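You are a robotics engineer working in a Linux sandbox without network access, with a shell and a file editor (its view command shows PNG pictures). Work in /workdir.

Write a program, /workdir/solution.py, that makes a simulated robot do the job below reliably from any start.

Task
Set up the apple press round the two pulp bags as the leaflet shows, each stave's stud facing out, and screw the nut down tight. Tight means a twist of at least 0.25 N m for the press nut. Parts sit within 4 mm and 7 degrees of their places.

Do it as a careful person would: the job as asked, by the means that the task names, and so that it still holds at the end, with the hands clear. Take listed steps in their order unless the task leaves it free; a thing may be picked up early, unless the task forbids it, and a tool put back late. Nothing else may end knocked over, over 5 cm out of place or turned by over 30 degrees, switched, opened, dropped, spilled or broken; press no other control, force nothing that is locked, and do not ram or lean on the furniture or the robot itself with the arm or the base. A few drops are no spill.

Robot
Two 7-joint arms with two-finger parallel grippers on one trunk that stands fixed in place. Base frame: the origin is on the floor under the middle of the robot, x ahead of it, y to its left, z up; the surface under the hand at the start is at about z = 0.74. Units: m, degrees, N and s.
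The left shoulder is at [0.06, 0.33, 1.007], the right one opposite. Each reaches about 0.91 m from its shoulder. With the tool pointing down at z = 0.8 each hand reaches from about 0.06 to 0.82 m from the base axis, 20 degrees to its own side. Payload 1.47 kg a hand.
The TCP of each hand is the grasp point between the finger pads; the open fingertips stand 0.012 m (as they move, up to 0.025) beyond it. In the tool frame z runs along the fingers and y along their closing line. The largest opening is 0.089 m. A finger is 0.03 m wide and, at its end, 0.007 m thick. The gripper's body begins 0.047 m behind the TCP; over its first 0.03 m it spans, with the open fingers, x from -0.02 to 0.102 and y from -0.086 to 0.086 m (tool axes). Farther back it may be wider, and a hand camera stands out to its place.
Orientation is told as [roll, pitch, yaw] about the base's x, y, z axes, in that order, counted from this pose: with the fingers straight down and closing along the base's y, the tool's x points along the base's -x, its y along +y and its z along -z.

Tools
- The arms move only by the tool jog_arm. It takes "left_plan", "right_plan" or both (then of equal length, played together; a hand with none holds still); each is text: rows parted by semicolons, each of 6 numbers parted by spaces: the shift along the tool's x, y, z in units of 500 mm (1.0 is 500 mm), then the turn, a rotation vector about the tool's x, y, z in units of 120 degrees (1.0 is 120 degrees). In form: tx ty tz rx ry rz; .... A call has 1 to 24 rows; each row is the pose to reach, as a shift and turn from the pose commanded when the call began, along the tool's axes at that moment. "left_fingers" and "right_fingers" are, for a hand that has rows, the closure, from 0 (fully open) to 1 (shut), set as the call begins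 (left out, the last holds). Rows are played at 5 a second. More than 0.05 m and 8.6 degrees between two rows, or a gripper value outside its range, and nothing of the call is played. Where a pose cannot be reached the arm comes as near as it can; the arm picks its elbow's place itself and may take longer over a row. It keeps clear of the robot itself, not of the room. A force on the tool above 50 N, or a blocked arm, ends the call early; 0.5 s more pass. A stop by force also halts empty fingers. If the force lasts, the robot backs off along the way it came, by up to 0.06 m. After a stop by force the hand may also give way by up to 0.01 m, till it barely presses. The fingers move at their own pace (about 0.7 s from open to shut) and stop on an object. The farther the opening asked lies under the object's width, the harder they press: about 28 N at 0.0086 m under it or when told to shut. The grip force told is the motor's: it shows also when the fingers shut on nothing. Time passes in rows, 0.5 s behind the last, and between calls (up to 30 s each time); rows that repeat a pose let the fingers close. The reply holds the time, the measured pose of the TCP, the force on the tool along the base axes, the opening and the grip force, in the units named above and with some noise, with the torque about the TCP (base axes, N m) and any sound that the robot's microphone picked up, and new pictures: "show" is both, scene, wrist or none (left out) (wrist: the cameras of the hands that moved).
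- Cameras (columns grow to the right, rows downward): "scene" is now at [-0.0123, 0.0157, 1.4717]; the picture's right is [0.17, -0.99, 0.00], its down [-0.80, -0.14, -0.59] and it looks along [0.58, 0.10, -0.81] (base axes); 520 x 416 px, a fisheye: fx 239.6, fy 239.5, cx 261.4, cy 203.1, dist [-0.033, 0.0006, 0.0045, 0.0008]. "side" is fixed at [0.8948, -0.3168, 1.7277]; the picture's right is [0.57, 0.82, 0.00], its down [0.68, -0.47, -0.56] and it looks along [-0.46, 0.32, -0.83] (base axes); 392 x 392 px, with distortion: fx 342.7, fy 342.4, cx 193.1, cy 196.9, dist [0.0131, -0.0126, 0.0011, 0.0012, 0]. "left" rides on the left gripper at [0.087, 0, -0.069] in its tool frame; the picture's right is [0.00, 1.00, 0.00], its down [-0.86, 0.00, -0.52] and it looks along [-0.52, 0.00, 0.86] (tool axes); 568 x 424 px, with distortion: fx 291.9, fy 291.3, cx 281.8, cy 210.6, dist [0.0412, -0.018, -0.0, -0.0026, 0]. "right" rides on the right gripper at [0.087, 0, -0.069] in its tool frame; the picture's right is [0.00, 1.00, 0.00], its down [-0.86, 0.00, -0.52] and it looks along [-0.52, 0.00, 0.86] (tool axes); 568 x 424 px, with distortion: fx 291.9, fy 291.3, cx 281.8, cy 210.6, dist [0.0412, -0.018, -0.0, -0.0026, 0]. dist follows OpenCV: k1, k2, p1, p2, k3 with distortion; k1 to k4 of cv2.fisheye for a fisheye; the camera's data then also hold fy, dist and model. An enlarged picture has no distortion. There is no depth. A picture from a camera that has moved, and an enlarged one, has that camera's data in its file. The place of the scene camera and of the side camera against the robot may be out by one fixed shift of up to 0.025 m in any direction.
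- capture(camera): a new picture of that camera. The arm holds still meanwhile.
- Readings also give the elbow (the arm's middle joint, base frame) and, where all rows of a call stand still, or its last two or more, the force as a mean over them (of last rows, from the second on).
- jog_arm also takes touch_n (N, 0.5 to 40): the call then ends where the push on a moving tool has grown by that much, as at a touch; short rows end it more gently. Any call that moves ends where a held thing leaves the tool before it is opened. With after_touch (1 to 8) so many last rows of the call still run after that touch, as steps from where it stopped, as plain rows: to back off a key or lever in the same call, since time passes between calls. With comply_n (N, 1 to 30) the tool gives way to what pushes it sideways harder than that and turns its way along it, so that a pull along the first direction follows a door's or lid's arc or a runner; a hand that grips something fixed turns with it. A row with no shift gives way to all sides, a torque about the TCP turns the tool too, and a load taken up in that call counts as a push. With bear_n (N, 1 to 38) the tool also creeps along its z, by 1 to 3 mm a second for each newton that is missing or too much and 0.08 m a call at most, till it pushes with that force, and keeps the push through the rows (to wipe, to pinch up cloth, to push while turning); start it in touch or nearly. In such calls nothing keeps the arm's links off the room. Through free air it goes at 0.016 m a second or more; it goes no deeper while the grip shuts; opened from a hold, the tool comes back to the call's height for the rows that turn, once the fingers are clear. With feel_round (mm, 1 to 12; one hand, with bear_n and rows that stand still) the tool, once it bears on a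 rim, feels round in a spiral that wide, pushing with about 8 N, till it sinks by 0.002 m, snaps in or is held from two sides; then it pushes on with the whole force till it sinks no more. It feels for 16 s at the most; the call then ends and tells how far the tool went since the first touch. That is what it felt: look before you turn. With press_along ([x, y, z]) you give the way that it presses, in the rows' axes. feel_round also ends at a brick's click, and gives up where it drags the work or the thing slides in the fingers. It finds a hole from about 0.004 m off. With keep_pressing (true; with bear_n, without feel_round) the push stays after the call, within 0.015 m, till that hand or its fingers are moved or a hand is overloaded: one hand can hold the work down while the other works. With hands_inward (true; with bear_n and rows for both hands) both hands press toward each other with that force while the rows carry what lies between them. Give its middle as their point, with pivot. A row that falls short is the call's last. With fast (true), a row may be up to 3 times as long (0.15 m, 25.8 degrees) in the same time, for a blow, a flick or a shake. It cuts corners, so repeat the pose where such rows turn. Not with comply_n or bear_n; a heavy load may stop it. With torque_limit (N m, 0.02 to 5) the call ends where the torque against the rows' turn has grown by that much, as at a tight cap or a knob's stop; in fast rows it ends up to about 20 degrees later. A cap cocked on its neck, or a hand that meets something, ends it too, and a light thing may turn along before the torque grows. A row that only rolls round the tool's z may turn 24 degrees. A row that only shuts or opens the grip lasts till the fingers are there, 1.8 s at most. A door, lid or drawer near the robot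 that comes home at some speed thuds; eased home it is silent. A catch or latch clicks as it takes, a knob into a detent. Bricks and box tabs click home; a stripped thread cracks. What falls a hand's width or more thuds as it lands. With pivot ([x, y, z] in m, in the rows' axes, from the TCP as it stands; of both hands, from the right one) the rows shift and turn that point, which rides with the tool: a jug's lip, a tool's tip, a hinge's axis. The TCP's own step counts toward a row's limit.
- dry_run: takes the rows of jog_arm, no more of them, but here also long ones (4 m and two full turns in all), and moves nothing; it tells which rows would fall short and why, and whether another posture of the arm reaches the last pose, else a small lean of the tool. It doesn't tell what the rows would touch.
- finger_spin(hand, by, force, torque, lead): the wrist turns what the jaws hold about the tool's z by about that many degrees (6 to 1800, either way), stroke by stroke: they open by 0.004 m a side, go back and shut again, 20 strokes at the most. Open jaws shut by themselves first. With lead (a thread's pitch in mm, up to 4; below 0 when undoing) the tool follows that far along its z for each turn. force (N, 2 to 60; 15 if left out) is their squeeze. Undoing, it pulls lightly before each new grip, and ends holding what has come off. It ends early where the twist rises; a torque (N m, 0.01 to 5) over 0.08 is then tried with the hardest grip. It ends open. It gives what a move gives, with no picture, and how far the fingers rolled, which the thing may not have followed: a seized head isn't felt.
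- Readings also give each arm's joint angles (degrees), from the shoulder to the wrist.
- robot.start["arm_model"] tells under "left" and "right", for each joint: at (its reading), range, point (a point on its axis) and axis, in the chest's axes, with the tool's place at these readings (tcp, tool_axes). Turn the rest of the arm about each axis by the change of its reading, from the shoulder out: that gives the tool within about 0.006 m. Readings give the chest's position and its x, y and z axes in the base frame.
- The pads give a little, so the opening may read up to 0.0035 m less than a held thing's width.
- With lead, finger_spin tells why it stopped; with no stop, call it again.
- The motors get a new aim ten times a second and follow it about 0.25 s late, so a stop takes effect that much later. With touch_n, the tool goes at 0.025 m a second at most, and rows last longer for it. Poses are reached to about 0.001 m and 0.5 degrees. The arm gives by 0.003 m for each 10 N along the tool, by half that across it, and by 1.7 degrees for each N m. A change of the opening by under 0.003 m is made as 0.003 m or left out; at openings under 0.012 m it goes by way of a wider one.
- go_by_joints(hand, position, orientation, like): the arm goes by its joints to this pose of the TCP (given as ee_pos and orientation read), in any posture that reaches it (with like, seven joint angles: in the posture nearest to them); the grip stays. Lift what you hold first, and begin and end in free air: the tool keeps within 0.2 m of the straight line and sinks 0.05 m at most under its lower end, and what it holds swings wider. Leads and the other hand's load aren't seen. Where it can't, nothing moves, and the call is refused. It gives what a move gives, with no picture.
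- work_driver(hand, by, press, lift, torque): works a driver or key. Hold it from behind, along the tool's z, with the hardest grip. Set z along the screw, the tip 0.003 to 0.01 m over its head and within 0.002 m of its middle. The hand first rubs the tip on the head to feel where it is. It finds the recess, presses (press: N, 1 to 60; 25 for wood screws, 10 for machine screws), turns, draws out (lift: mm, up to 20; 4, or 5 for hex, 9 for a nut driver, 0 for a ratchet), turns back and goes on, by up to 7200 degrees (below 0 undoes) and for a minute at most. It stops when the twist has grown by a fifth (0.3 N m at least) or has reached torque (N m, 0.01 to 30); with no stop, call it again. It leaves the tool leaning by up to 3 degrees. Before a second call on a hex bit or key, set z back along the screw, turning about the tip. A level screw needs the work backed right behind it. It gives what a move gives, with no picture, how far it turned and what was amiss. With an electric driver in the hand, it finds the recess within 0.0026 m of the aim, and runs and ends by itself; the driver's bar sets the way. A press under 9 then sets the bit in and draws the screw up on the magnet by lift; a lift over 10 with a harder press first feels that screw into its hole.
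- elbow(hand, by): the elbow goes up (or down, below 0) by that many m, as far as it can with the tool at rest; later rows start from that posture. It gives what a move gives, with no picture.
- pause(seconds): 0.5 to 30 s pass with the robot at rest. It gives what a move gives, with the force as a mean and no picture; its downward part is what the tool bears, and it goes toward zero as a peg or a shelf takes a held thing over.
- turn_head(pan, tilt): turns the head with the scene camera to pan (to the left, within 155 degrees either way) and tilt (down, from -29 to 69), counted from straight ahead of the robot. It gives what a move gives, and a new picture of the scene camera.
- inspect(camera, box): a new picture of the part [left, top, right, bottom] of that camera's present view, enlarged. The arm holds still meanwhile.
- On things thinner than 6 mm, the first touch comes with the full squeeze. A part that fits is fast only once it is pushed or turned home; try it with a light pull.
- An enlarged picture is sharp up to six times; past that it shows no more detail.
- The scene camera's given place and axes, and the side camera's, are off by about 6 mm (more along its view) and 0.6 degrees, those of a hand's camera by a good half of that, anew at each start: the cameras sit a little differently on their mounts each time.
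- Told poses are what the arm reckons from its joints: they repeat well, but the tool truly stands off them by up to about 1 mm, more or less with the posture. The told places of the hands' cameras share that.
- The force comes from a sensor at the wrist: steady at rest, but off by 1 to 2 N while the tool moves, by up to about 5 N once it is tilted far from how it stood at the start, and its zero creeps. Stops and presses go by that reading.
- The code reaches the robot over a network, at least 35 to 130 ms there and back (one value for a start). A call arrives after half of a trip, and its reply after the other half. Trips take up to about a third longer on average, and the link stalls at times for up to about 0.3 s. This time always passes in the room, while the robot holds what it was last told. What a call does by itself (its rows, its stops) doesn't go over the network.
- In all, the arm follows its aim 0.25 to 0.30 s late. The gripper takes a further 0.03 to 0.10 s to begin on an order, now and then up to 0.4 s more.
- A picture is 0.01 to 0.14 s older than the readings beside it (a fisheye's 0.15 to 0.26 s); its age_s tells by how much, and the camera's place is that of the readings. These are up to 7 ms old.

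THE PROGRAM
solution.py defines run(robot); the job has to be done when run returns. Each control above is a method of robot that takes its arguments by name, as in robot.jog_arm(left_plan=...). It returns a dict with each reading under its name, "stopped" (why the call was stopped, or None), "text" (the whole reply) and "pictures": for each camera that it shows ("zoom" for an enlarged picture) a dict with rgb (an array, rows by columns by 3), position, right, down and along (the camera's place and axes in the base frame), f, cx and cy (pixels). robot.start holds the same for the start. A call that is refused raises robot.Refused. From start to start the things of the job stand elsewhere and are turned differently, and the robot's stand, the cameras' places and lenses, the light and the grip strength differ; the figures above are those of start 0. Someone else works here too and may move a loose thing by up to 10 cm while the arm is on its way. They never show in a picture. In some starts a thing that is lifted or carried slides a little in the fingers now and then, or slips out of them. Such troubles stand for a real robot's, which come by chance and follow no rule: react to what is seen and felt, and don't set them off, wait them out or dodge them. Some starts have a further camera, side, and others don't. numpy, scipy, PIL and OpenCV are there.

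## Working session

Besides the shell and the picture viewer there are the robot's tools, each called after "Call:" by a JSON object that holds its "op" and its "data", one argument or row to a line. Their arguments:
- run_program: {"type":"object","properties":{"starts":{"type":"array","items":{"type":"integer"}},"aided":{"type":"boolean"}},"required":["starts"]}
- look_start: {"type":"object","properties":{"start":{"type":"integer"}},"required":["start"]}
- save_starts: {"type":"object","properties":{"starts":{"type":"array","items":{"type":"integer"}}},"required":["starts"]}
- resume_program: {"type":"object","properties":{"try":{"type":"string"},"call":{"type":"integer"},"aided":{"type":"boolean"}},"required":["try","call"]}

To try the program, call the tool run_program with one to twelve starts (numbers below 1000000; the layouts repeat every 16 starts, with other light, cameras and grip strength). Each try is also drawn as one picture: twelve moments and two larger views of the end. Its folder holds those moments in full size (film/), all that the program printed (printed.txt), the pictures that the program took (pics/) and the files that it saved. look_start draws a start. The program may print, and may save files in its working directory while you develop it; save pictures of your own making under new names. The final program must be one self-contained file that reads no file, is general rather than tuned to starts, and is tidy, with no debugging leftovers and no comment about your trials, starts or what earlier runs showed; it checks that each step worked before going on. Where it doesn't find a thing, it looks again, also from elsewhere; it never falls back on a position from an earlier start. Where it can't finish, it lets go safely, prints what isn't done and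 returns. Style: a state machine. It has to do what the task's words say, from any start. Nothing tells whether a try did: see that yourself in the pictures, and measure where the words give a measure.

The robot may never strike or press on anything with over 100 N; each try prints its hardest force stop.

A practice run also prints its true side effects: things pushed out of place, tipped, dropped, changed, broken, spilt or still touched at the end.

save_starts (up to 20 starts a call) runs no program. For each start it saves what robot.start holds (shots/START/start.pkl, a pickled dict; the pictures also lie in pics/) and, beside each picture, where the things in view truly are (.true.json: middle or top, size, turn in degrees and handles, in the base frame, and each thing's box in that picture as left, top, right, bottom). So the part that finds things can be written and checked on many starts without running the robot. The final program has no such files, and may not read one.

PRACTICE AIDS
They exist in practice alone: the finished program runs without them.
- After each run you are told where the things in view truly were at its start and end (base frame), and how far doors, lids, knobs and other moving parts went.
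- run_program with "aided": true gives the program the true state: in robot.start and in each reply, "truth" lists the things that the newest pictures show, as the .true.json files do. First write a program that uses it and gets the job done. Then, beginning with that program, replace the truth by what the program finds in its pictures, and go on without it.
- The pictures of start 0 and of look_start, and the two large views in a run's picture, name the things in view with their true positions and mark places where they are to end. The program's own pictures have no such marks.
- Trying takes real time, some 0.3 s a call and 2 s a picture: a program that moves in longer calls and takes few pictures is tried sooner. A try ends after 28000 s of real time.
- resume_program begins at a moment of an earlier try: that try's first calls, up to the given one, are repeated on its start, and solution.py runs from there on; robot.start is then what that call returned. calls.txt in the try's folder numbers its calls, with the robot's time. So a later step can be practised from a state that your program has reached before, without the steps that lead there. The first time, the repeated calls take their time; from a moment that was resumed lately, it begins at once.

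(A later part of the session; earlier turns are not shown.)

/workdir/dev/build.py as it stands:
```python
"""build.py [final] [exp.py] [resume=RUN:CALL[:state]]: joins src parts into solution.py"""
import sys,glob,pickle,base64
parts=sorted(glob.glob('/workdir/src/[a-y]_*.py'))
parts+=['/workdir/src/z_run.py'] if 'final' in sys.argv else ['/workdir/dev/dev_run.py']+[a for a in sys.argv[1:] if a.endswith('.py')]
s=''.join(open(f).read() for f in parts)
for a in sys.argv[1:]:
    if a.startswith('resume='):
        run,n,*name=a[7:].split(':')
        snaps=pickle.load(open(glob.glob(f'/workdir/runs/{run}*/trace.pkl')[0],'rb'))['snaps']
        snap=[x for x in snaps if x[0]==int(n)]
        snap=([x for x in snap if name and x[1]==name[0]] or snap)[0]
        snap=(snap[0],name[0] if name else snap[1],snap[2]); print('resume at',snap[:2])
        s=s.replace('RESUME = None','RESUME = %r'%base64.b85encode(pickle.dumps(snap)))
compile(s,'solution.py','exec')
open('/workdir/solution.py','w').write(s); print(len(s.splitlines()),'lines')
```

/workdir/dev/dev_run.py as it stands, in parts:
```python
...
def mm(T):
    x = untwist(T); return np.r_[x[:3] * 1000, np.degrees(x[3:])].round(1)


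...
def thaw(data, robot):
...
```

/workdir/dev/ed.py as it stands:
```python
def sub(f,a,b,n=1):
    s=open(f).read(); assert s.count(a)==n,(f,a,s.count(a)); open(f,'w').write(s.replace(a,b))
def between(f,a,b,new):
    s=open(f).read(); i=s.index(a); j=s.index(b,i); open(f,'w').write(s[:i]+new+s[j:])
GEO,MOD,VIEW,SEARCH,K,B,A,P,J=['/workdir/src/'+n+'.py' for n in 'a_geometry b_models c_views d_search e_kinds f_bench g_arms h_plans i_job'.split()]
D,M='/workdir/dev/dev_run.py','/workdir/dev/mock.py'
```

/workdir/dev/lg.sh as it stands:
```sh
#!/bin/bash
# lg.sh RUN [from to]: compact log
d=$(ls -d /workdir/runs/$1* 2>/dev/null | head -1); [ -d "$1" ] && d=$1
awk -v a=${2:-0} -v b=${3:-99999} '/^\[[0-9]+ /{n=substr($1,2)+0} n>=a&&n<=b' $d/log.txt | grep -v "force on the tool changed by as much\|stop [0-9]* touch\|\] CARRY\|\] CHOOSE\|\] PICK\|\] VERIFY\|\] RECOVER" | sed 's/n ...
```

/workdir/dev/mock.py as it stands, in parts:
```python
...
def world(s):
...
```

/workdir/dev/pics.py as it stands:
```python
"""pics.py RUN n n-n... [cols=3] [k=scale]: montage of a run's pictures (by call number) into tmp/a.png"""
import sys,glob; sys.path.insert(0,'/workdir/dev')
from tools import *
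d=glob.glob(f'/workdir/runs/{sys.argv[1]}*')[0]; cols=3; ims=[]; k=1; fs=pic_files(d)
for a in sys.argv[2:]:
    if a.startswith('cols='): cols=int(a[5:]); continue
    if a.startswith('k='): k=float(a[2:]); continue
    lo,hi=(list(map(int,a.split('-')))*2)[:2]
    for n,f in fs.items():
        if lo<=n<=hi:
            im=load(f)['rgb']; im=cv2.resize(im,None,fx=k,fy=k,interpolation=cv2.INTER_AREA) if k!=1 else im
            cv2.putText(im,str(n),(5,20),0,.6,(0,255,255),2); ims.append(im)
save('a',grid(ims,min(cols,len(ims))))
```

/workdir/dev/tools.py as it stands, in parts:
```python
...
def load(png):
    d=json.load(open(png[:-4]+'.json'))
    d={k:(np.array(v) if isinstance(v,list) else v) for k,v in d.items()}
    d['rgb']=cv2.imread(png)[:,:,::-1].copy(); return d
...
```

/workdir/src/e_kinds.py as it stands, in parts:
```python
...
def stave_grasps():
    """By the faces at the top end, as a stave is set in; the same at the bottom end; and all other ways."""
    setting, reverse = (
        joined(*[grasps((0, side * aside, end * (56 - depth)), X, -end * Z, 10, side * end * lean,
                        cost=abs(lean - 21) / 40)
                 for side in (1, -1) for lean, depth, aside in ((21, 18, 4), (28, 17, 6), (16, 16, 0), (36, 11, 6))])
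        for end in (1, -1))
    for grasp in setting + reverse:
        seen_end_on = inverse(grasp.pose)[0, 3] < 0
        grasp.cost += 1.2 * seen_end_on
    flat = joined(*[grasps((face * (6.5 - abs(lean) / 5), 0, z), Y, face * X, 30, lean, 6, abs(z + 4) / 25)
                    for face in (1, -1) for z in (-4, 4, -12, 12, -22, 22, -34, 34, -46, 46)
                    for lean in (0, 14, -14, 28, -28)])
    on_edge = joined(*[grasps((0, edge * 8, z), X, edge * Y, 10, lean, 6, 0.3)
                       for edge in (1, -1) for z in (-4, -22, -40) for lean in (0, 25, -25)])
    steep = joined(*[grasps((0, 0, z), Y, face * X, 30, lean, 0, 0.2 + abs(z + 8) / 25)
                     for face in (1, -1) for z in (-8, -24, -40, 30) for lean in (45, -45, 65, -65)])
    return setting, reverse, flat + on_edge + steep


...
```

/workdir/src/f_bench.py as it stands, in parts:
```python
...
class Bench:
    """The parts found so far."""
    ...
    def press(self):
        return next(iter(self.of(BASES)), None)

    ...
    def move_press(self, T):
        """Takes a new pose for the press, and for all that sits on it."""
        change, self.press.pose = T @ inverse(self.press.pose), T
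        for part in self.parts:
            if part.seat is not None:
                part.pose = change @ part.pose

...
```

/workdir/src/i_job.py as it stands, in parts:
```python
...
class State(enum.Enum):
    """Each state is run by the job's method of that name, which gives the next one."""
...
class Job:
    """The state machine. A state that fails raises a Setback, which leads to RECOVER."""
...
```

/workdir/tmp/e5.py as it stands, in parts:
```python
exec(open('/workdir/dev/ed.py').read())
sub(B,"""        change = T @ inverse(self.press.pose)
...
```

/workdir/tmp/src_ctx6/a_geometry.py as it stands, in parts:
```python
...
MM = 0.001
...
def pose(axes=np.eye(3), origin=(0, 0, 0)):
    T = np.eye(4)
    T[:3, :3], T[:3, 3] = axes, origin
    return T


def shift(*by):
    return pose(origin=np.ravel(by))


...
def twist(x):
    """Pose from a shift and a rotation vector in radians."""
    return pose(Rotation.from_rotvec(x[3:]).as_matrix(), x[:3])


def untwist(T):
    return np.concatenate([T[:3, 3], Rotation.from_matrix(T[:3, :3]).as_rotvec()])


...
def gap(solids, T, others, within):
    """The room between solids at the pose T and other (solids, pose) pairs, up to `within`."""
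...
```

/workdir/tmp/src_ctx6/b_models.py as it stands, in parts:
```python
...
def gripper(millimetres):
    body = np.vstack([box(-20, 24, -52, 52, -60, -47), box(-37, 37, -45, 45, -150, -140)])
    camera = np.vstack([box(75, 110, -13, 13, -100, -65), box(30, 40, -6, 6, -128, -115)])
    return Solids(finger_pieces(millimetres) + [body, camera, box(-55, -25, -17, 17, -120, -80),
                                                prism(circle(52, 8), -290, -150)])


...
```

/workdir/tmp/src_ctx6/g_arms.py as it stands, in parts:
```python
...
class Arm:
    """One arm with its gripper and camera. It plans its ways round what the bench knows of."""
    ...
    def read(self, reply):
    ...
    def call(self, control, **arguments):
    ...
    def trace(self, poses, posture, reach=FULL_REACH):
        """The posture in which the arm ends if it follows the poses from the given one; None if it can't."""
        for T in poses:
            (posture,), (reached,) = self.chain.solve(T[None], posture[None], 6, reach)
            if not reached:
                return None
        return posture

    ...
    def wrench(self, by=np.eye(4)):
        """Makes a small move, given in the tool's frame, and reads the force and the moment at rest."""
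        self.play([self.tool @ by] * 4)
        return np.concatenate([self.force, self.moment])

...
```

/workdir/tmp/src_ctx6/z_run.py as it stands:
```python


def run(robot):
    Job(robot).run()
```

```bash
cd /workdir && for n in 18 20 31; do echo "== $n"; grep -A8 "LOOK Pick . hoop" tmp/mock/$n/log.txt | sed 's/  */ /g' | cut -c1-150 | head -14; done; echo == 19; grep -n "SETBACK\|COLL" tmp/mock/19/log.txt | head -5;  echo == 23; grep -n "SETBACK\|COLL" tmp/mock/23/log.txt | head -24 | cut -c1-100
```

```text
== 18
[428 t=642 cpu=183] LOOK Pick r hoop at [ 369 -228 748] tip [ 0 91 26] z [-0. -0. -1.] opening 0.027 way 2
 refit hoop True q 0.725 c 0.878 n 246 [-0.7 -0. 0.4 -0.1 -0. 0.1]
[431 t=645 cpu=183] PICK 
 ease [-0. 0. 0. -0. 0. 0.] [0. 0. 0.]
 grip 18.0 [-0. -0. -0.] [0. 0. 0.]
[435 t=653 cpu=184] CARRY 
[435 t=653 cpu=184] SEAT Placing r hoop at [ 369 -228 869] tip [484 93 889] z [-0. -0. -1.] opening 0.028 seat 0
 load hoop q 0.615 c 0.0 n 70 [ 0. 0.2 0.9 -0.2 0. 0. ]
 press press base q 0.58 c 0.0 n 291 [ 0.1 -0.2 0.1 0. 0. 0.1]
--
[489 t=726 cpu=193] LOOK Pick r hoop at [ 323 -279 749] tip [ 0 97 29] z [-0.26 0. -0.97] opening 0.027 way 2
 refit hoop True q 0.725 c 0.85 n 295 [-0.1 0.2 0.1 0.2 0. 0.2]
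[492 t=729 cpu=193] PICK 
 ease [ 0. 0. -0. 0. 0. -0.] [0. 0. 0.]
== 20
[427 t=642 cpu=227] LOOK Pick l hoop at [ 364 -256 748] tip [ 0 91 27] z [ 0. -0. -1.] opening 0.027 way 2
 refit hoop True q 0.804 c 0.963 n 247 [-0.2 -0.6 0.4 -0. -0. 0. ]
[430 t=646 cpu=227] PICK 
 ease [-0. -0. -0. -0. 0. 0.] [0. 0. 0.]
 grip 18.0 [-0. -0. -0.] [0. 0. 0.]
[434 t=653 cpu=227] CARRY 
[434 t=653 cpu=228] SEAT Placing l hoop at [ 365 -256 869] tip [485 -91 889] z [-0. -0. -1.] opening 0.028 seat 0
 load hoop q 0.831 c 0.0 n 69 [-0. 0.4 1.5 -0.5 -0.1 0. ]
 press press base q 0.632 c 0.0 n 289 [ 0.2 0.2 0.1 -0. 0. 0.1]
--
[488 t=723 cpu=246] LOOK Pick l hoop at [584 261 775] tip [ 0 97 29] z [-0.13 0.22 -0.97] opening 0.027 way 2
 refit hoop True q 0.795 c 0.805 n 256 [-0.1 0.4 0.1 0.3 0.1 -0. ]
[491 t=726 cpu=246] PICK 
 ease [-0. 0. -0. 0. 0. -0.] [0. 0. 0.]
== 31
[462 t=695 cpu=357] LOOK Pick r hoop at [ 442 -329 748] tip [ 0 -91 26] z [-0. -0. -1.] opening 0.027 way 2
 refit hoop True q 0.761 c 0.969 n 247 [ 0.8 0.4 0.4 0.1 -0. 0. ]
[465 t=699 cpu=357] PICK 
 ease [ 0. -0. -0. 0. -0. 0.] [0. 0. 0.]
 grip 18.0 [-0. -0. -0.] [0. 0. 0.]
[469 t=707 cpu=357] CARRY 
[469 t=707 cpu=357] SEAT Placing r hoop at [ 442 -328 869] tip [583 40 889] z [-0. -0. -1.] opening 0.028 seat 0
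 load hoop q 0.614 c 0.0 n 70 [-0. -0.3 1.9 0.9 -0.1 0. ]
 press press base q 0.576 c 0.0 n 294 [ 0.9 0.7 0. -0. 0. -0. ]
== 19
130:   SETBACK the right hand missed the stave
138:   SETBACK the right hand missed the stave
150:   SETBACK the stave has slid too far in the fingers
173:   SETBACK the stave does not sit right
193:   MOCK COLLISION swing -0.003
== 23
40:   SETBACK the fingers met something on their way to the stave
138:   SETBACK the stave cannot be made out in the right hand
194:   SETBACK the stave has less room than it seemed
247:   SETBACK the left hand missed the stave
258:   SETBACK the left hand missed the stave
269:   SETBACK the left hand missed the stave
280:   SETBACK the left hand missed the stave
291:   SETBACK the right hand missed the stave
302:   SETBACK the left hand missed the stave
313:   SETBACK the left hand missed the stave
324:   SETBACK the left hand missed the stave
335:   SETBACK the left hand missed the stave
343:   SETBACK the stave has less room than it seemed
354:   SETBACK the left hand missed the stave
365:   SETBACK the left hand missed the stave
376:   SETBACK the right hand missed the stave
387:   SETBACK the left hand missed the stave
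395:   SETBACK the stave has less room than it seemed
```

```bash
cd /workdir && W=180 dev/lg.sh tmp/mock/19 | sed -n '82,150p'
```

```text
 seated stave True q 0.663 n 108 [-0. 0.2 -0.2 0.2 0. 0.2]
[185 t=276,73] LOOK Pick l stave at [457 208 750] tip [20 0 -4] z [0.01 0.04 -1. ] o0.039 way 2
 stud True flip 0 [1.21 0.19 nan nan]
 refit stave True q 0.834 c 0.992 n 101 [0.7 0. -1.3 -0.1 -0.6 -4.1]
 ease [-0. -0. 0. 0. 0. 0.] [0. 0. 0.]
 grip 30.5 [0. 0. 0.] [0. 0. 0.]
[192 t=287,75] HAND_OVER HandOver l stave at [458 207 871] tip [391 -278 964] z [-0.32 -0.56 -0.77]
 load stave q 0.552 n 103 [-0.5 -0. -6.4 -0. 0.6 0.1]
 stud True flip 0 [1.18 nan 0.04 0.02]
 ease [0. 0. -0. -0. -0. 0.] [0. 0. 0.]
 grip 24.0 [0. 0. 0.] [0. 0. 0.]
 SETBACK the right hand missed the stave
[205 t=307,78] HAND_OVER HandOver l stave at [393 -274 1051] tip [400 -261 1062] z [-0.32 -0.56 -0.77]
 load stave q 0.544 n 103 [-0.2 -0. -5.9 -0.1 0.2 0.2]
 stud True flip 0 [1.18 nan 0.07 0.01]
 ease [-0. 0. -0. 0. 0. -0.] [0. 0. 0.]
 grip 24.0 [0. 0. 0.] [0. 0. 0.]
 SETBACK the right hand missed the stave
[214 t=319,81] HAND_OVER HandOver l stave at [393 -273 1051] tip [393 -277 961] z [-0.51 -0.55 -0.66]
 load stave q 0.566 n 104 [-0.5 -0. -6.1 -0.1 0.6 0.2]
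 stud True flip 0 [1.17 nan 0. 0. ]
 ease [0. 0. -0. 0. 0. -0.] [0. 0. 0.]
 grip 13.0 [0. 0. 0.] [0. 0. 0.]
[222 t=332,81] SEAT Placing r stave at [384 -290 953] tip [425 -78 894] z [-0.11 -0.34 -0.93] o0.02 seat 4
 load stave q 0.68 n 89 [0.7 -9.6 3.3 -1. -0.2 0.6]
 press press base q 0.659 n 169 [1.2 1.3 -0.1 -0. 0. -0.1]
 SETBACK the stave has slid too far in the fingers
[229 t=343,83] HAND_OVER HandOver r stave at [401 -69 969] tip [410 -339 932] z [-0.62 0.79 0. ]
 load stave q 0.615 n 119 [-0.1 -5.3 -9.4 -1.2 0.3 0.6]
 stud True flip 0 [0.05 0. 0. 0.05]
 ease [-0. 0. 0. 0. -0. -0.] [0. 0. 0.]
 grip 11.5 [0. 0. 0.] [0. 0. 0.]
[239 t=358,85] HAND_OVER HandOver l stave at [380 -284 959] tip [356 -228 981] z [0.3 -0.82 -0.49]
 load stave q 0.764 n 80 [0.1 -4. 0.1 -1.3 0.1 0.1]
 stud True flip 0 [0. 0.02 0.02 0. ]
 ease [0. -0. -0. -0. -0. 0.] [0. 0. 0.]
 grip 11.0 [0. 0. 0.] [0. 0. 0.]
[245 t=368,86] SEAT Placing r stave at [382 -284 962] tip [428 -73 898] z [-0.18 -0.56 -0.81] o0.02 seat 4
 load stave q 0.764 n 80 [0.1 7.3 3.8 9.2 -0.1 0.1]
 press press base q 0.65 n 130 [0.2 0.7 -0.1 0. -0. -0. ]
 feel True [-3.1 -0. -4.1 -0. -0. -0. ] [0. 0. 0.] [0. 0. 0.]
 seated stave False q 0.498 n 82 [0.3 0.7 1.3 -0.8 -0.1 -0.9]
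 seated stave False q 0.48 n 155 [-0. -0.9 3.2 0.8 -0.2 -0.1]
 SETBACK the stave does not sit right
[260 t=388,87] SURVEY 
 refit stave False q 0.432 c 0.612 n 195 [-2.3 -4.2 0.6 0.8 -1.6 -30.4]
 found press:1 leafl:1 rack:2 bag:2 tray:1 bridg:1 hoop:1 washe:1 nut:1 half :2 stave:9 MISSING stave
[268 t=399,95] LOOK Pick l stave at [229 -285 743] tip [-20 0 -4] z [-0.01 -0. -1. ] o0.039 way 2
 stud False flip 0 [nan nan 0.19 0.19]
 refit stave True q 0.852 c 0.996 n 101 [-0.5 -0.2 -1.9 0. -1.6 -0. ]
 ease [0. 0. -0. -0. 0. -0.] [0. 0. 0.]
 grip 30.0 [0. 0. 0.] [0. 0. 0.]
[275 t=410,98] HAND_OVER HandOver l stave at [231 -284 863] tip [384 -273 964] z [0. -0.64 -0.77]
 load stave q 0.851 n 94 [1.6 0.1 1.8 -0. 1.4 0.3]
 stud True flip 0 [1.18 0. nan 0.05]
 ease [-0. 0. 0. -0. -0. -0.] [0. 0. 0.]
 grip 10.5 [0. 0. 0.] [0. 0. 0.]
[283 t=422,98] SEAT Placing r stave at [384 -294 948] tip [424 -85 894] z [0.11 0.34 -0.93] o0.02 seat 4
 MOCK COLLISION swing -0.003
 load stave q 0.874 n 81 [-0. 0.7 0.4 0.3 0. 0. ]
 press press base q 0.589 n 235 [-0.6 -2.1 -0. 0. -0. 0.1]
 MOCK COLLISION jog -0.004
 MOCK COLLISION jog -0.005
 MOCK COLLISION jog -0.004
 MOCK COLLISION jog -0.005
 MOCK COLLISION jog -0.005
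 feel False [0. 0. -0. 0. -0. 0.] [0. 0. 0.] [0. 0. 0.]
 SETBACK the stave stopped -5 mm over its seat
[293 t=440,98] SET_DOWN 
```

```bash
cd /workdir && W=180 dev/lg.sh tmp/mock/23 | sed -n '160,215p'
```

```text
 load stave q 0.833 n 110 [1.7 -0.1 -0.4 0.1 -0.1 0.1]
 stud True flip 0 [1.19 0.07 0.05 0. ]
 ease [-0. -0. 0. 0. -0. -0.] [0. 0. 0.]
 grip 10.5 [0. 0. 0.] [0. 0. 0.]
[327 t=493,126] SEAT Placing l stave at [437 142 949] tip [567 -105 894] z [0.38 0.28 -0.88] o0.02 seat 8
 load stave q 0.881 n 80 [-0. -1.3 0.5 -0.3 -0. -0. ]
 press press base q 0.706 n 143 [-1.5 0.1 -0.1 0. -0. -0.1]
 feel True [-2.3 0. -4.2 -0. -0. 0. ] [0. 0. 0.] [0. 0. 0.]
 seated stave True q 0.781 n 79 [-0. -0.2 -0.3 -0. 0. 0.1]
[338 t=510,127] LOOK Pick l stave at [285 256 750] tip [26 0 60] z [-0.11 -0.45 -0.89] o0.039 way 2
 stud True flip 0 [1.21 0.2 nan nan]
 refit stave True q 0.864 c 0.996 n 105 [0.5 0.7 0.9 -0.2 0.3 -0.2]
 ease [-0. -0. 0. 0. 0. -0.] [0. 0. 0.]
 grip 39.0 [0. 0. 0.] [0. 0. 0.]
 SETBACK the left hand missed the stave
[347 t=523,128] SURVEY 
 found press:1 leafl:1 rack:2 bag:2 tray:1 bridg:1 hoop:1 washe:1 nut:1 half :2 stave:10 
[354 t=531,129] LOOK Pick l stave at [285 255 750] tip [26 0 -60] z [0.18 0.45 -0.88] o0.039 way 2
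 stud True flip 0 [1.2 0.2 nan nan]
 refit stave True q 0.887 c 0.996 n 106 [0.6 0.3 -1.5 0. -0. 3. ]
 ease [-0. -0. -0. -0. 0. 0.] [0. 0. 0.]
 grip 36.0 [0. 0. 0.] [0. 0. 0.]
 SETBACK the left hand missed the stave
[363 t=544,130] SURVEY 
 found press:1 leafl:1 rack:2 bag:2 tray:1 bridg:1 hoop:1 washe:1 nut:1 half :2 stave:10 
[370 t=553,131] LOOK Pick l stave at [285 255 750] tip [26 0 60] z [-0.13 -0.45 -0.89] o0.039 way 2
 stud True flip 0 [1.22 0.2 nan nan]
 refit stave True q 0.905 c 0.996 n 85 [1.9 0.3 -0.4 0.1 1.2 -0.6]
 ease [0. 0. 0. -0. 0. -0.] [0. 0. 0.]
 grip 39.0 [0. 0. 0.] [0. 0. 0.]
 SETBACK the left hand missed the stave
[379 t=565,131] SURVEY 
 found press:1 leafl:1 rack:2 bag:2 tray:1 bridg:1 hoop:1 washe:1 nut:1 half :2 stave:10 
[386 t=574,132] LOOK Pick l stave at [286 255 750] tip [26 0 60] z [-0.14 -0.44 -0.89] o0.039 way 2
 stud True flip 0 [1.21 0.2 nan nan]
 refit stave True q 0.861 c 0.996 n 113 [0.7 0.2 1.1 -0. 0. -3. ]
 ease [-0. 0. -0. -0. -0. -0.] [0. 0. 0.]
 grip 39.0 [0. 0. 0.] [0. 0. 0.]
 SETBACK the left hand missed the stave
[395 t=587,132] SURVEY 
 found press:1 leafl:1 rack:2 bag:2 tray:1 bridg:1 hoop:1 washe:1 nut:1 half :2 stave:10 
[402 t=594,134] LOOK Pick r stave at [285 255 750] tip [26 0 -60] z [0.22 0.44 -0.87] o0.039 way 2
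 stud True flip 0 [1.22 0.2 nan nan]
 refit stave True q 0.904 c 0.996 n 87 [1.6 0.4 -0. 0. -0.9 5. ]
 ease [0. -0. -0. 0. -0. 0.] [0. 0. 0.]
 grip 39.0 [0. 0. 0.] [0. 0. 0.]
 SETBACK the right hand missed the stave
[413 t=610,134] SURVEY 
 found press:1 leafl:1 rack:2 bag:2 tray:1 bridg:1 hoop:1 washe:1 nut:1 half :2 stave:10 
[422 t=623,136] LOOK Pick l stave at [285 255 750] tip [26 0 60] z [-0.11 -0.44 -0.89] o0.039 way 2
 stud True flip 0 [1.22 0.2 nan nan]
 refit stave True q 0.902 c 0.996 n 86 [1.3 0.4 -0.1 0.1 0.2 -0. ]
 ease [-0. 0. 0. -0. 0. -0.] [0. 0. 0.]
 grip 39.0 [0. 0. 0.] [0. 0. 0.]
 SETBACK the left hand missed the stave
[431 t=636,136] SURVEY 
```

```bash
cd /workdir && cat > tmp/d7.py <<'E'
import sys; sys.argv=['x']; __name__='m'
exec(open('/workdir/dev/mock.py').read())
note=lambda *a:None
W=world(23); job=snap if 0 else None
sn=[x for x in pickle.load(open('/workdir/tmp/mock/23/trace.pkl','rb'))['snaps'] if x[0]>=338 and x[1]=='pick'][0]
job=thaw(sn[2],None); p=job.plan
print('plan',mm(p.part.pose),mm(p.tool))
for name,ps in (('true',W),('known',job.bench.parts)):
    for q in ps:
        if np.linalg.norm(q.middle-p.part.middle)<0.11: print(name,q.kind.name,(q.middle*1000).round(),q.pose[:3,2],q.pose[:3,0], 'gap %.1f'%(1000*gap(gripper(39),p.tool,[q.body],.02)))
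E
OMP_NUM_THREADS=1 python3 tmp/d7.py
```

```text
plan [285.8 256.7 747.7 -79.3 -61.6 -80.7] [301.  314.8 774.6 127.   97.6 -30.5]
true bag [374. 240. 784.] [-0. -0.  1.] [0.05 1.   0.  ] gap 20.0
true stave [286. 255. 749.] [0.25 0.97 0.01] [-0.02 -0.01  1.  ] gap 4.4
true tray [372. 203. 747.] [ 0. -0.  1.] [0.06 1.   0.  ] gap 3.5
known stave [286. 257. 751.] [0.26 0.97 0.01] [-0.01 -0.01  1.  ] gap 4.5
known tray [369. 202. 748.] [-0. -0.  1.] [0.06 1.   0.  ] gap 2.7
```

```bash
cd /workdir && cat > tmp/e6.py <<'E'
exec(open('/workdir/dev/ed.py').read())
sub(K,"for lean in (0, 14, -14, 28, -28)])","for lean in (0, 14, -14, 28, -28) if abs(z) < 40 or face * lean * z <= 0])")
E
cat > exp/hoop.py <<'E'


TRIALS = [(0, 0), (0, 0), (1, 0), (0, 1), (0, -1), (-1.5, 0), (0, 1.8), (0, -1.8), 'push']
_rp, _verify, _settle = Bench.refit_press, Job.verify, Arm.settle


def _truth(arm):
    t = arm.robot.replies[arm.robot.n][2].get('truth') or []
    note('   TRUTH', [(np.round(np.array(x['centre']) * 1000).astype(int).tolist(), x['yaw'], x['tilt']) for x in t if 'hoop' in x['name']],
         'stave tilts', [x['tilt'] for x in t if x['name'] == 'stave'])


def _off(self, view):
    _rp(self, view)
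    if TRIALS[0] != 'push':
        self.move_press(shift(*np.array(TRIALS[0]) * MM, 0) @ self.press.pose)
    note('   TRIAL', TRIALS[0])


def _settle2(self, weight, depth):
    done = _settle(self, weight, depth)
    _truth(self)
    if TRIALS[0] == 'push':
        for k in range(14):
            w = self.wrench(shift(0, 0, 0.6 * MM))
            note('    push', self.tool[2, 3] / MM - 740, w)
            _truth(self)
    return done


def _verify2(self):
    arm, part = self.plan[:2]
    arm.call('pause', seconds=2)
    state = _verify(self)
    _truth(arm)
    TRIALS.pop(0)
    part.seat = None
    return state if TRIALS else State.DONE


Bench.refit_press, Job.verify, Arm.settle = _off, _verify2, _settle2
_look = Job.look


def _look2(self):
    for part in self.bench.parts:
        part.pose = twist(untwist(part.pose))
    return _look(self)


Job.look = _look2
STOP_AFTER = lambda job, name: job.setbacks > 2 or name == 'survey'
E
python3 dev/build.py exp/hoop.py resume=014_start0:386:look && python3 tmp/e6.py
```

```text
resume at (386, 'look')
2367 lines
```

Call:
{"op": "resume_program", "data": {
  "try": "014_start0",
  "call": 386,
  "aided": true
}}

```text
start 0: the program ran to its end; ended at 769 s after 27 calls; force stops 0; side effects: none; picture: runs/020_start0/film.png
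truly, at the start (base frame, m): pulp bag middle [0.353, 0.3, 0.784], turned 92.0 degrees; half plate middle [0.303, 0.46, 0.761], turned -116.0 degrees; pulp bag middle [0.356, 0.218, 0.784], turned -88.0 degrees; half plate middle [0.607, -0.177, 0.761], turned 3.0 degrees; stave middle [0.501, 0.514, 0.746], turned 130.0 degrees; stave middle [0.471, 0.278, 0.746], turned -21.0 degrees; stave middle [0.389, 0.399, 0.746], turned 171.0 degrees; stave middle [0.332, 0.376, 0.75], turned -13.0 degrees; stave middle [0.629, 0.168, 0.746], turned 159.0 degrees; stave middle [0.597, -0.288, 0.746], turned 174.0 degrees; stave middle [0.437, -0.445, 0.746], turned 49.0 degrees; stave middle [0.382, -0.443, 0.746], turned 45.0 degrees; stave middle [0.442, -0.191, 0.759], turned 76.0 degrees; stave middle [0.426, -0.374, 0.748], turned 80.0 degrees; press hoop middle [0.397, -0.186, 0.748], turned 85.0 degrees; bridge block middle [0.269, 0.107, 0.752], turned -85.0 degrees
truly, at the end (base frame, m): pulp bag middle [0.487, 0.079, 0.816], turned 91.0 degrees; half plate middle [0.303, 0.46, 0.761], turned -116.0 degrees; pulp bag middle [0.486, 0.019, 0.816], turned -90.0 degrees; half plate middle [0.607, -0.177, 0.761], turned 3.0 degrees; stave middle [0.486, 0.115, 0.832], turned -180.0 degrees; stave middle [0.547, 0.071, 0.832], turned 108.0 degrees; stave middle [0.447, -0.003, 0.832], turned -36.0 degrees; stave middle [0.484, -0.015, 0.832], turned 0.0 degrees; stave middle [0.423, 0.071, 0.832], turned -108.0 degrees; stave middle [0.523, 0.102, 0.832], turned 144.0 degrees; stave middle [0.547, 0.031, 0.832], turned 72.0 degrees; stave middle [0.523, -0.002, 0.832], turned 36.0 degrees; stave middle [0.424, 0.029, 0.832], turned -72.0 degrees; stave middle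 [0.446, 0.102, 0.832], turned -143.0 degrees; press hoop middle [0.484, 0.05, 0.87], turned 90.0 degrees; bridge block middle [0.269, 0.107, 0.752], turned -85.0 degrees
LOOK: the hoop is not where it was
```

```bash
cd /workdir; W=170 dev/lg.sh 020_start0 | grep -v "ease\|grip" | head -150
```

```text
[386 t=727,1] LOOK Pick l hoop at [397 -186 748] tip [0 91 26] z [-0. 0. -1.] o0.027 way 2
 refit hoop True q 0.713 c 0.427 n 170 [-0.3 0.1 -0.4 0. 0. -0.2]
[393 t=738,2] SEAT Placing l hoop at [397 -186 867] tip [485 141 888] z [0. 0. -1.] o0.028 seat 0
 load hoop q 0.674 n 140 [0.2 -0.6 -0.2 0.7 -0.3 -0.2]
 press press base q 0.718 n 106 [-0.2 -0.1 0.1 -0. -0. -0. ]
 TRIAL (0, 0)
 feel False [-0.4 0.1 0.6 -0.3 0.2 0.4] [-0.1 0.2 -2.1] [0.21 0. 0. ]
 settle 125.234 150.5 [-0.1 0.2] [0.2 0. -2.6 0.24 0.03 0.01]
 settle 124.234 149.5 [-0.1 0.2] [0. 0.1 -2.7 0.22 -0. 0.01]
 settle 123.234 148.5 [-0.1 0.2] [0. 0.2 -2.5 0.22 0.01 0.01]
 settle 122.894 148.0 [-0.2 0.1] [0.2 0.1 -1.7 0.2 -0.03 0.01]
 settle 122.41 148.0 [0.1 -0.1] [-0.2 0.7 0.1 0.14 -0.1 0.03]
 settle 121.928 148.0 [0.4 -0.2] [-0.3 0.7 0.2 0.14 -0.07 0.02]
 settle 121.868 148.1 [0.5 -0.2] [-0.2 0.5 0.3 -0.01 -0. 0.01]
 TRUTH [([484, 50, 870], 90.0, 0)] stave tilts [0, 0, 0, 0, 0, 0, 0, 0, 0, 0]
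 seated hoop True q 0.739 n 102 [-0.7 0. 0.7 -0.2 0.3 0.1]
 TRUTH [([484, 50, 870], 90.0, 0)] stave tilts [0, 0, 0, 0, 0, 0, 0, 0, 0, 0]
[411 t=767,3] LOOK Pick l hoop at [485 50 869] tip [0 91 26] z [0. 0. -1.] o0.027 way 2
 refit hoop False q 0.721 c 0.237 n 101 [-0.8 0.1 0.4 -0. 0. -0.1]
 SETBACK the hoop is not where it was
[413 t=769,3] SURVEY 
END 413 769.3 3.393
```

```bash
cd /workdir && cat src/d_search.py; python3 dev/pics.py 020_start0 386-413 k=0.9 cols=3
```

```text
# ---------------------------------------------------------------- finding things by their colours

WOOD, PALE, RED, WHITE, GREY = np.eye(5, dtype=np.float32)
CELL = 4 * MM


def tones(rgb):
    """Redness, yellowness and lightness on a log scale."""
    red, green, blue = np.moveaxis(np.log(np.maximum(rgb, 0) + 6), -1, 0)
    return np.stack([red - green, green - blue, (red + green + blue) / 3], -1)


def table_tone(views):
    """The commonest colour on the bench as these views show it."""
    spots = np.mgrid[0.3:0.7:0.01, -0.55:0.55:0.01, TABLE:TABLE + 0.5].reshape(3, -1).T
    found = np.vstack([tones(sample(v.smooth, v.project(spots[v.shows(spots)])[0][None])[0]) for v in views])
    tone = np.median(found, 0)
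    for within in (0.12, 0.08):
        tone = np.median(found[np.linalg.norm((found - tone)[:, :2], axis=1) < within], 0)
    return tone.astype(np.float32)


def silhouette(view, solids, T, grow):
    mask = np.zeros(view.size[::-1], np.uint8)
    for piece in solids.pieces:
        corners, depth = view.project(place(T, piece))
        if (depth > 0.01).any():
            cv2.fillConvexPoly(mask, cv2.convexHull(corners[depth > 0.01].round().astype(np.int32)), 1)
    return cv2.dilate(mask, np.ones((2 * grow + 1,) * 2)) > 0


@functools.lru_cache(20)
def colours(view):
    """How much each pixel looks like each colour; grey counts in thin lines only."""
    def ramp(x, start, end):
        return np.clip((x - start) / (end - start), 0, 1)
    red, yellow, light = np.moveaxis(tones(view.smooth) - view.camera.table_tone, -1, 0)
    wood = ramp(yellow, 0.06, 0.16) * ramp(red - 0.45 * yellow, -0.16, -0.09) * ramp(red - yellow, 0.2, 0.05)
    pale = ramp(light, 0.15, 0.45) * ramp(red, 0.0, -0.07) * ramp(yellow, -0.12, -0.04)
    white = ramp(light, 0.1, 0.35) * ramp(yellow, -0.02, -0.09)
    grey = ramp(red + yellow, -0.08, -0.22) * ramp(light, 0.2, 0.0)
    grey = cv2.morphologyEx(grey, cv2.MORPH_TOPHAT, np.ones((int(view.f / 12),) * 2))
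    return np.dstack([wood, pale, ramp(red - yellow, 0.15, 0.4), white, grey])


def unexplained(view, colour, known):
    """A colour's share in each pixel and that pixel's weight, leaving out the fingers and known parts."""
    maps, weight = colours(view), 1 - silhouette(view, fingers(whole_mm(view.opening)), view.tool, 4).astype(np.float32)
    for part in known:
        mask = silhouette(view, *part.body, 1)
        weight[mask] *= np.clip(1 - maps[mask] @ (part.kind.colour > 0), 0, 1)
    return np.dstack([maps @ colour * weight, weight])


def coverage(shape, T, colour, views, blockers):
    """The share of a shape that has its colour, just inside its edges."""
    points = place(T, shape.points - 2 * MM * unit(shape.normals + shape.others))
    pixels = [view.project(points[view.shows(points, 3, blockers)])[0].round().astype(int) for view in views]
    found = np.concatenate([colours(view)[at[:, 1], at[:, 0]] @ colour for view, at in zip(views, pixels)])
    return found.sum() / (len(found) + 1)


class Rest:
    """A way for a shape to lie over the origin, and the turns to try it in.

    The part of the shape that tells it best lies higher than `above` and at an x under `before`.
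    """

    def __init__(self, shape, span, step, tipped=np.eye(4), height=0.0, above=0.0, before=1.0):
        middle, lowest = place(tipped, shape.middle), place(tipped, shape.corners)[:, 2].min()
        self.shape, self.pose = shape, shift(-middle[0], -middle[1], height - lowest) @ tipped
        self.yaws, self.above, self.before = np.arange(0, span, step) - span // 2, above, before

    def probes(self):
        """Some points inside the shape, and some a little outside that it seldom covers from above."""
        points = self.shape.scatter(20000, 8 * MM)
        points = points[(place(self.pose, points)[:, 2] > self.above) & (points[:, 0] < self.before)]
        distance = self.shape.distance(points)
        inside, outside = points[distance < -0.5 * MM], points[(distance > 3 * MM) & (distance < 8 * MM)][:600]
        eyes = place(inverse(self.pose), level(circle(0.25, 8, 22), 0.45))
        covered = np.mean([self.shape.hides(eye, 2 * outside - eye) for eye in eyes], 0)
        return place(self.pose, inside[:48]), place(self.pose, outside[covered < 0.55][:64])


class Space:
    """A grid over a part of the bench that tells in what share of the views each cell has a colour."""

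    def __init__(self, views, low, high, colour, known):
        self.low = np.array([*low, TABLE])
        self.size = np.ceil(np.subtract(high, low) / CELL).astype(int)
        self.maps = [(view, unexplained(view, colour, known)) for view in views]
        self.layers = {}

    def layer(self, k):
        if k not in self.layers:
            grid = np.array([[0, CELL, self.low[0]], [CELL, 0, self.low[1]], [0, 0, TABLE + k * CELL], [0, 0, 1]])
            total = sum(cv2.warpPerspective(maps, view.lens @ inverse(view.pose)[:3] @ grid, self.size[::-1].tolist(),
                                            flags=cv2.INTER_LINEAR | cv2.WARP_INVERSE_MAP) for view, maps in self.maps)
            self.layers[k] = total[..., 0] / (total[..., 1] + 0.5)
        return self.layers[k]

    def likeness(self, inside, outside):
        """For each place on the bench, how full of the colour the inside probes are and how free the others."""
        edge = int(abs(np.vstack([inside, outside])).max() / CELL) + 2
        shares = np.zeros((2, *self.size + 2 * edge), np.float32)
        for share, points in zip(shares, (inside, outside)):
            for i, j, k in np.round(points / CELL).astype(int):
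                share[edge - i:, edge - j:][:self.size[0], :self.size[1]] += self.layer(k)
            share /= len(points)
        return (shares[0] ** 2 * (1 - shares[1]))[edge:-edge, edge:-edge]

    def guesses(self, rests):
        """The likeliest places for a shape in turn, each as a list of poses with the best first."""
        stances = [turn(Z, yaw) @ rest.pose for rest in rests for yaw in rest.yaws]
        maps = np.array([self.likeness(*(turned(points, yaw) for points in rest.probes))
                         for rest in rests for yaw in rest.yaws])
        best = maps.max(0)
        peaks = np.argwhere((best == ndimage.maximum_filter(best, 5)) & (best > 0.05))
        for peak in sorted(peaks, key=lambda peak: -best[tuple(peak)]):
            corner = np.maximum(peak - 2, 0)
            near = maps[:, corner[0]:peak[0] + 3, corner[1]:peak[1] + 3]
            poses = []
            for k in np.argsort(-near.max((1, 2)))[:12]:
                cell = corner + np.unravel_index(near[k].argmax(), near[k].shape)
                poses.append(shift(self.low + [*cell * CELL, 0]) @ stances[k])
            yield poses


def best_views(views, point, count):
    """The views that show a point largest and nearest to their middle."""
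    def merit(view):
        x = place(inverse(view.pose), point)
        return view.f * x[2] / (x @ x)
    return sorted((view for view in views if view.shows(point[None])[0]), key=merit, reverse=True)[:count]
```

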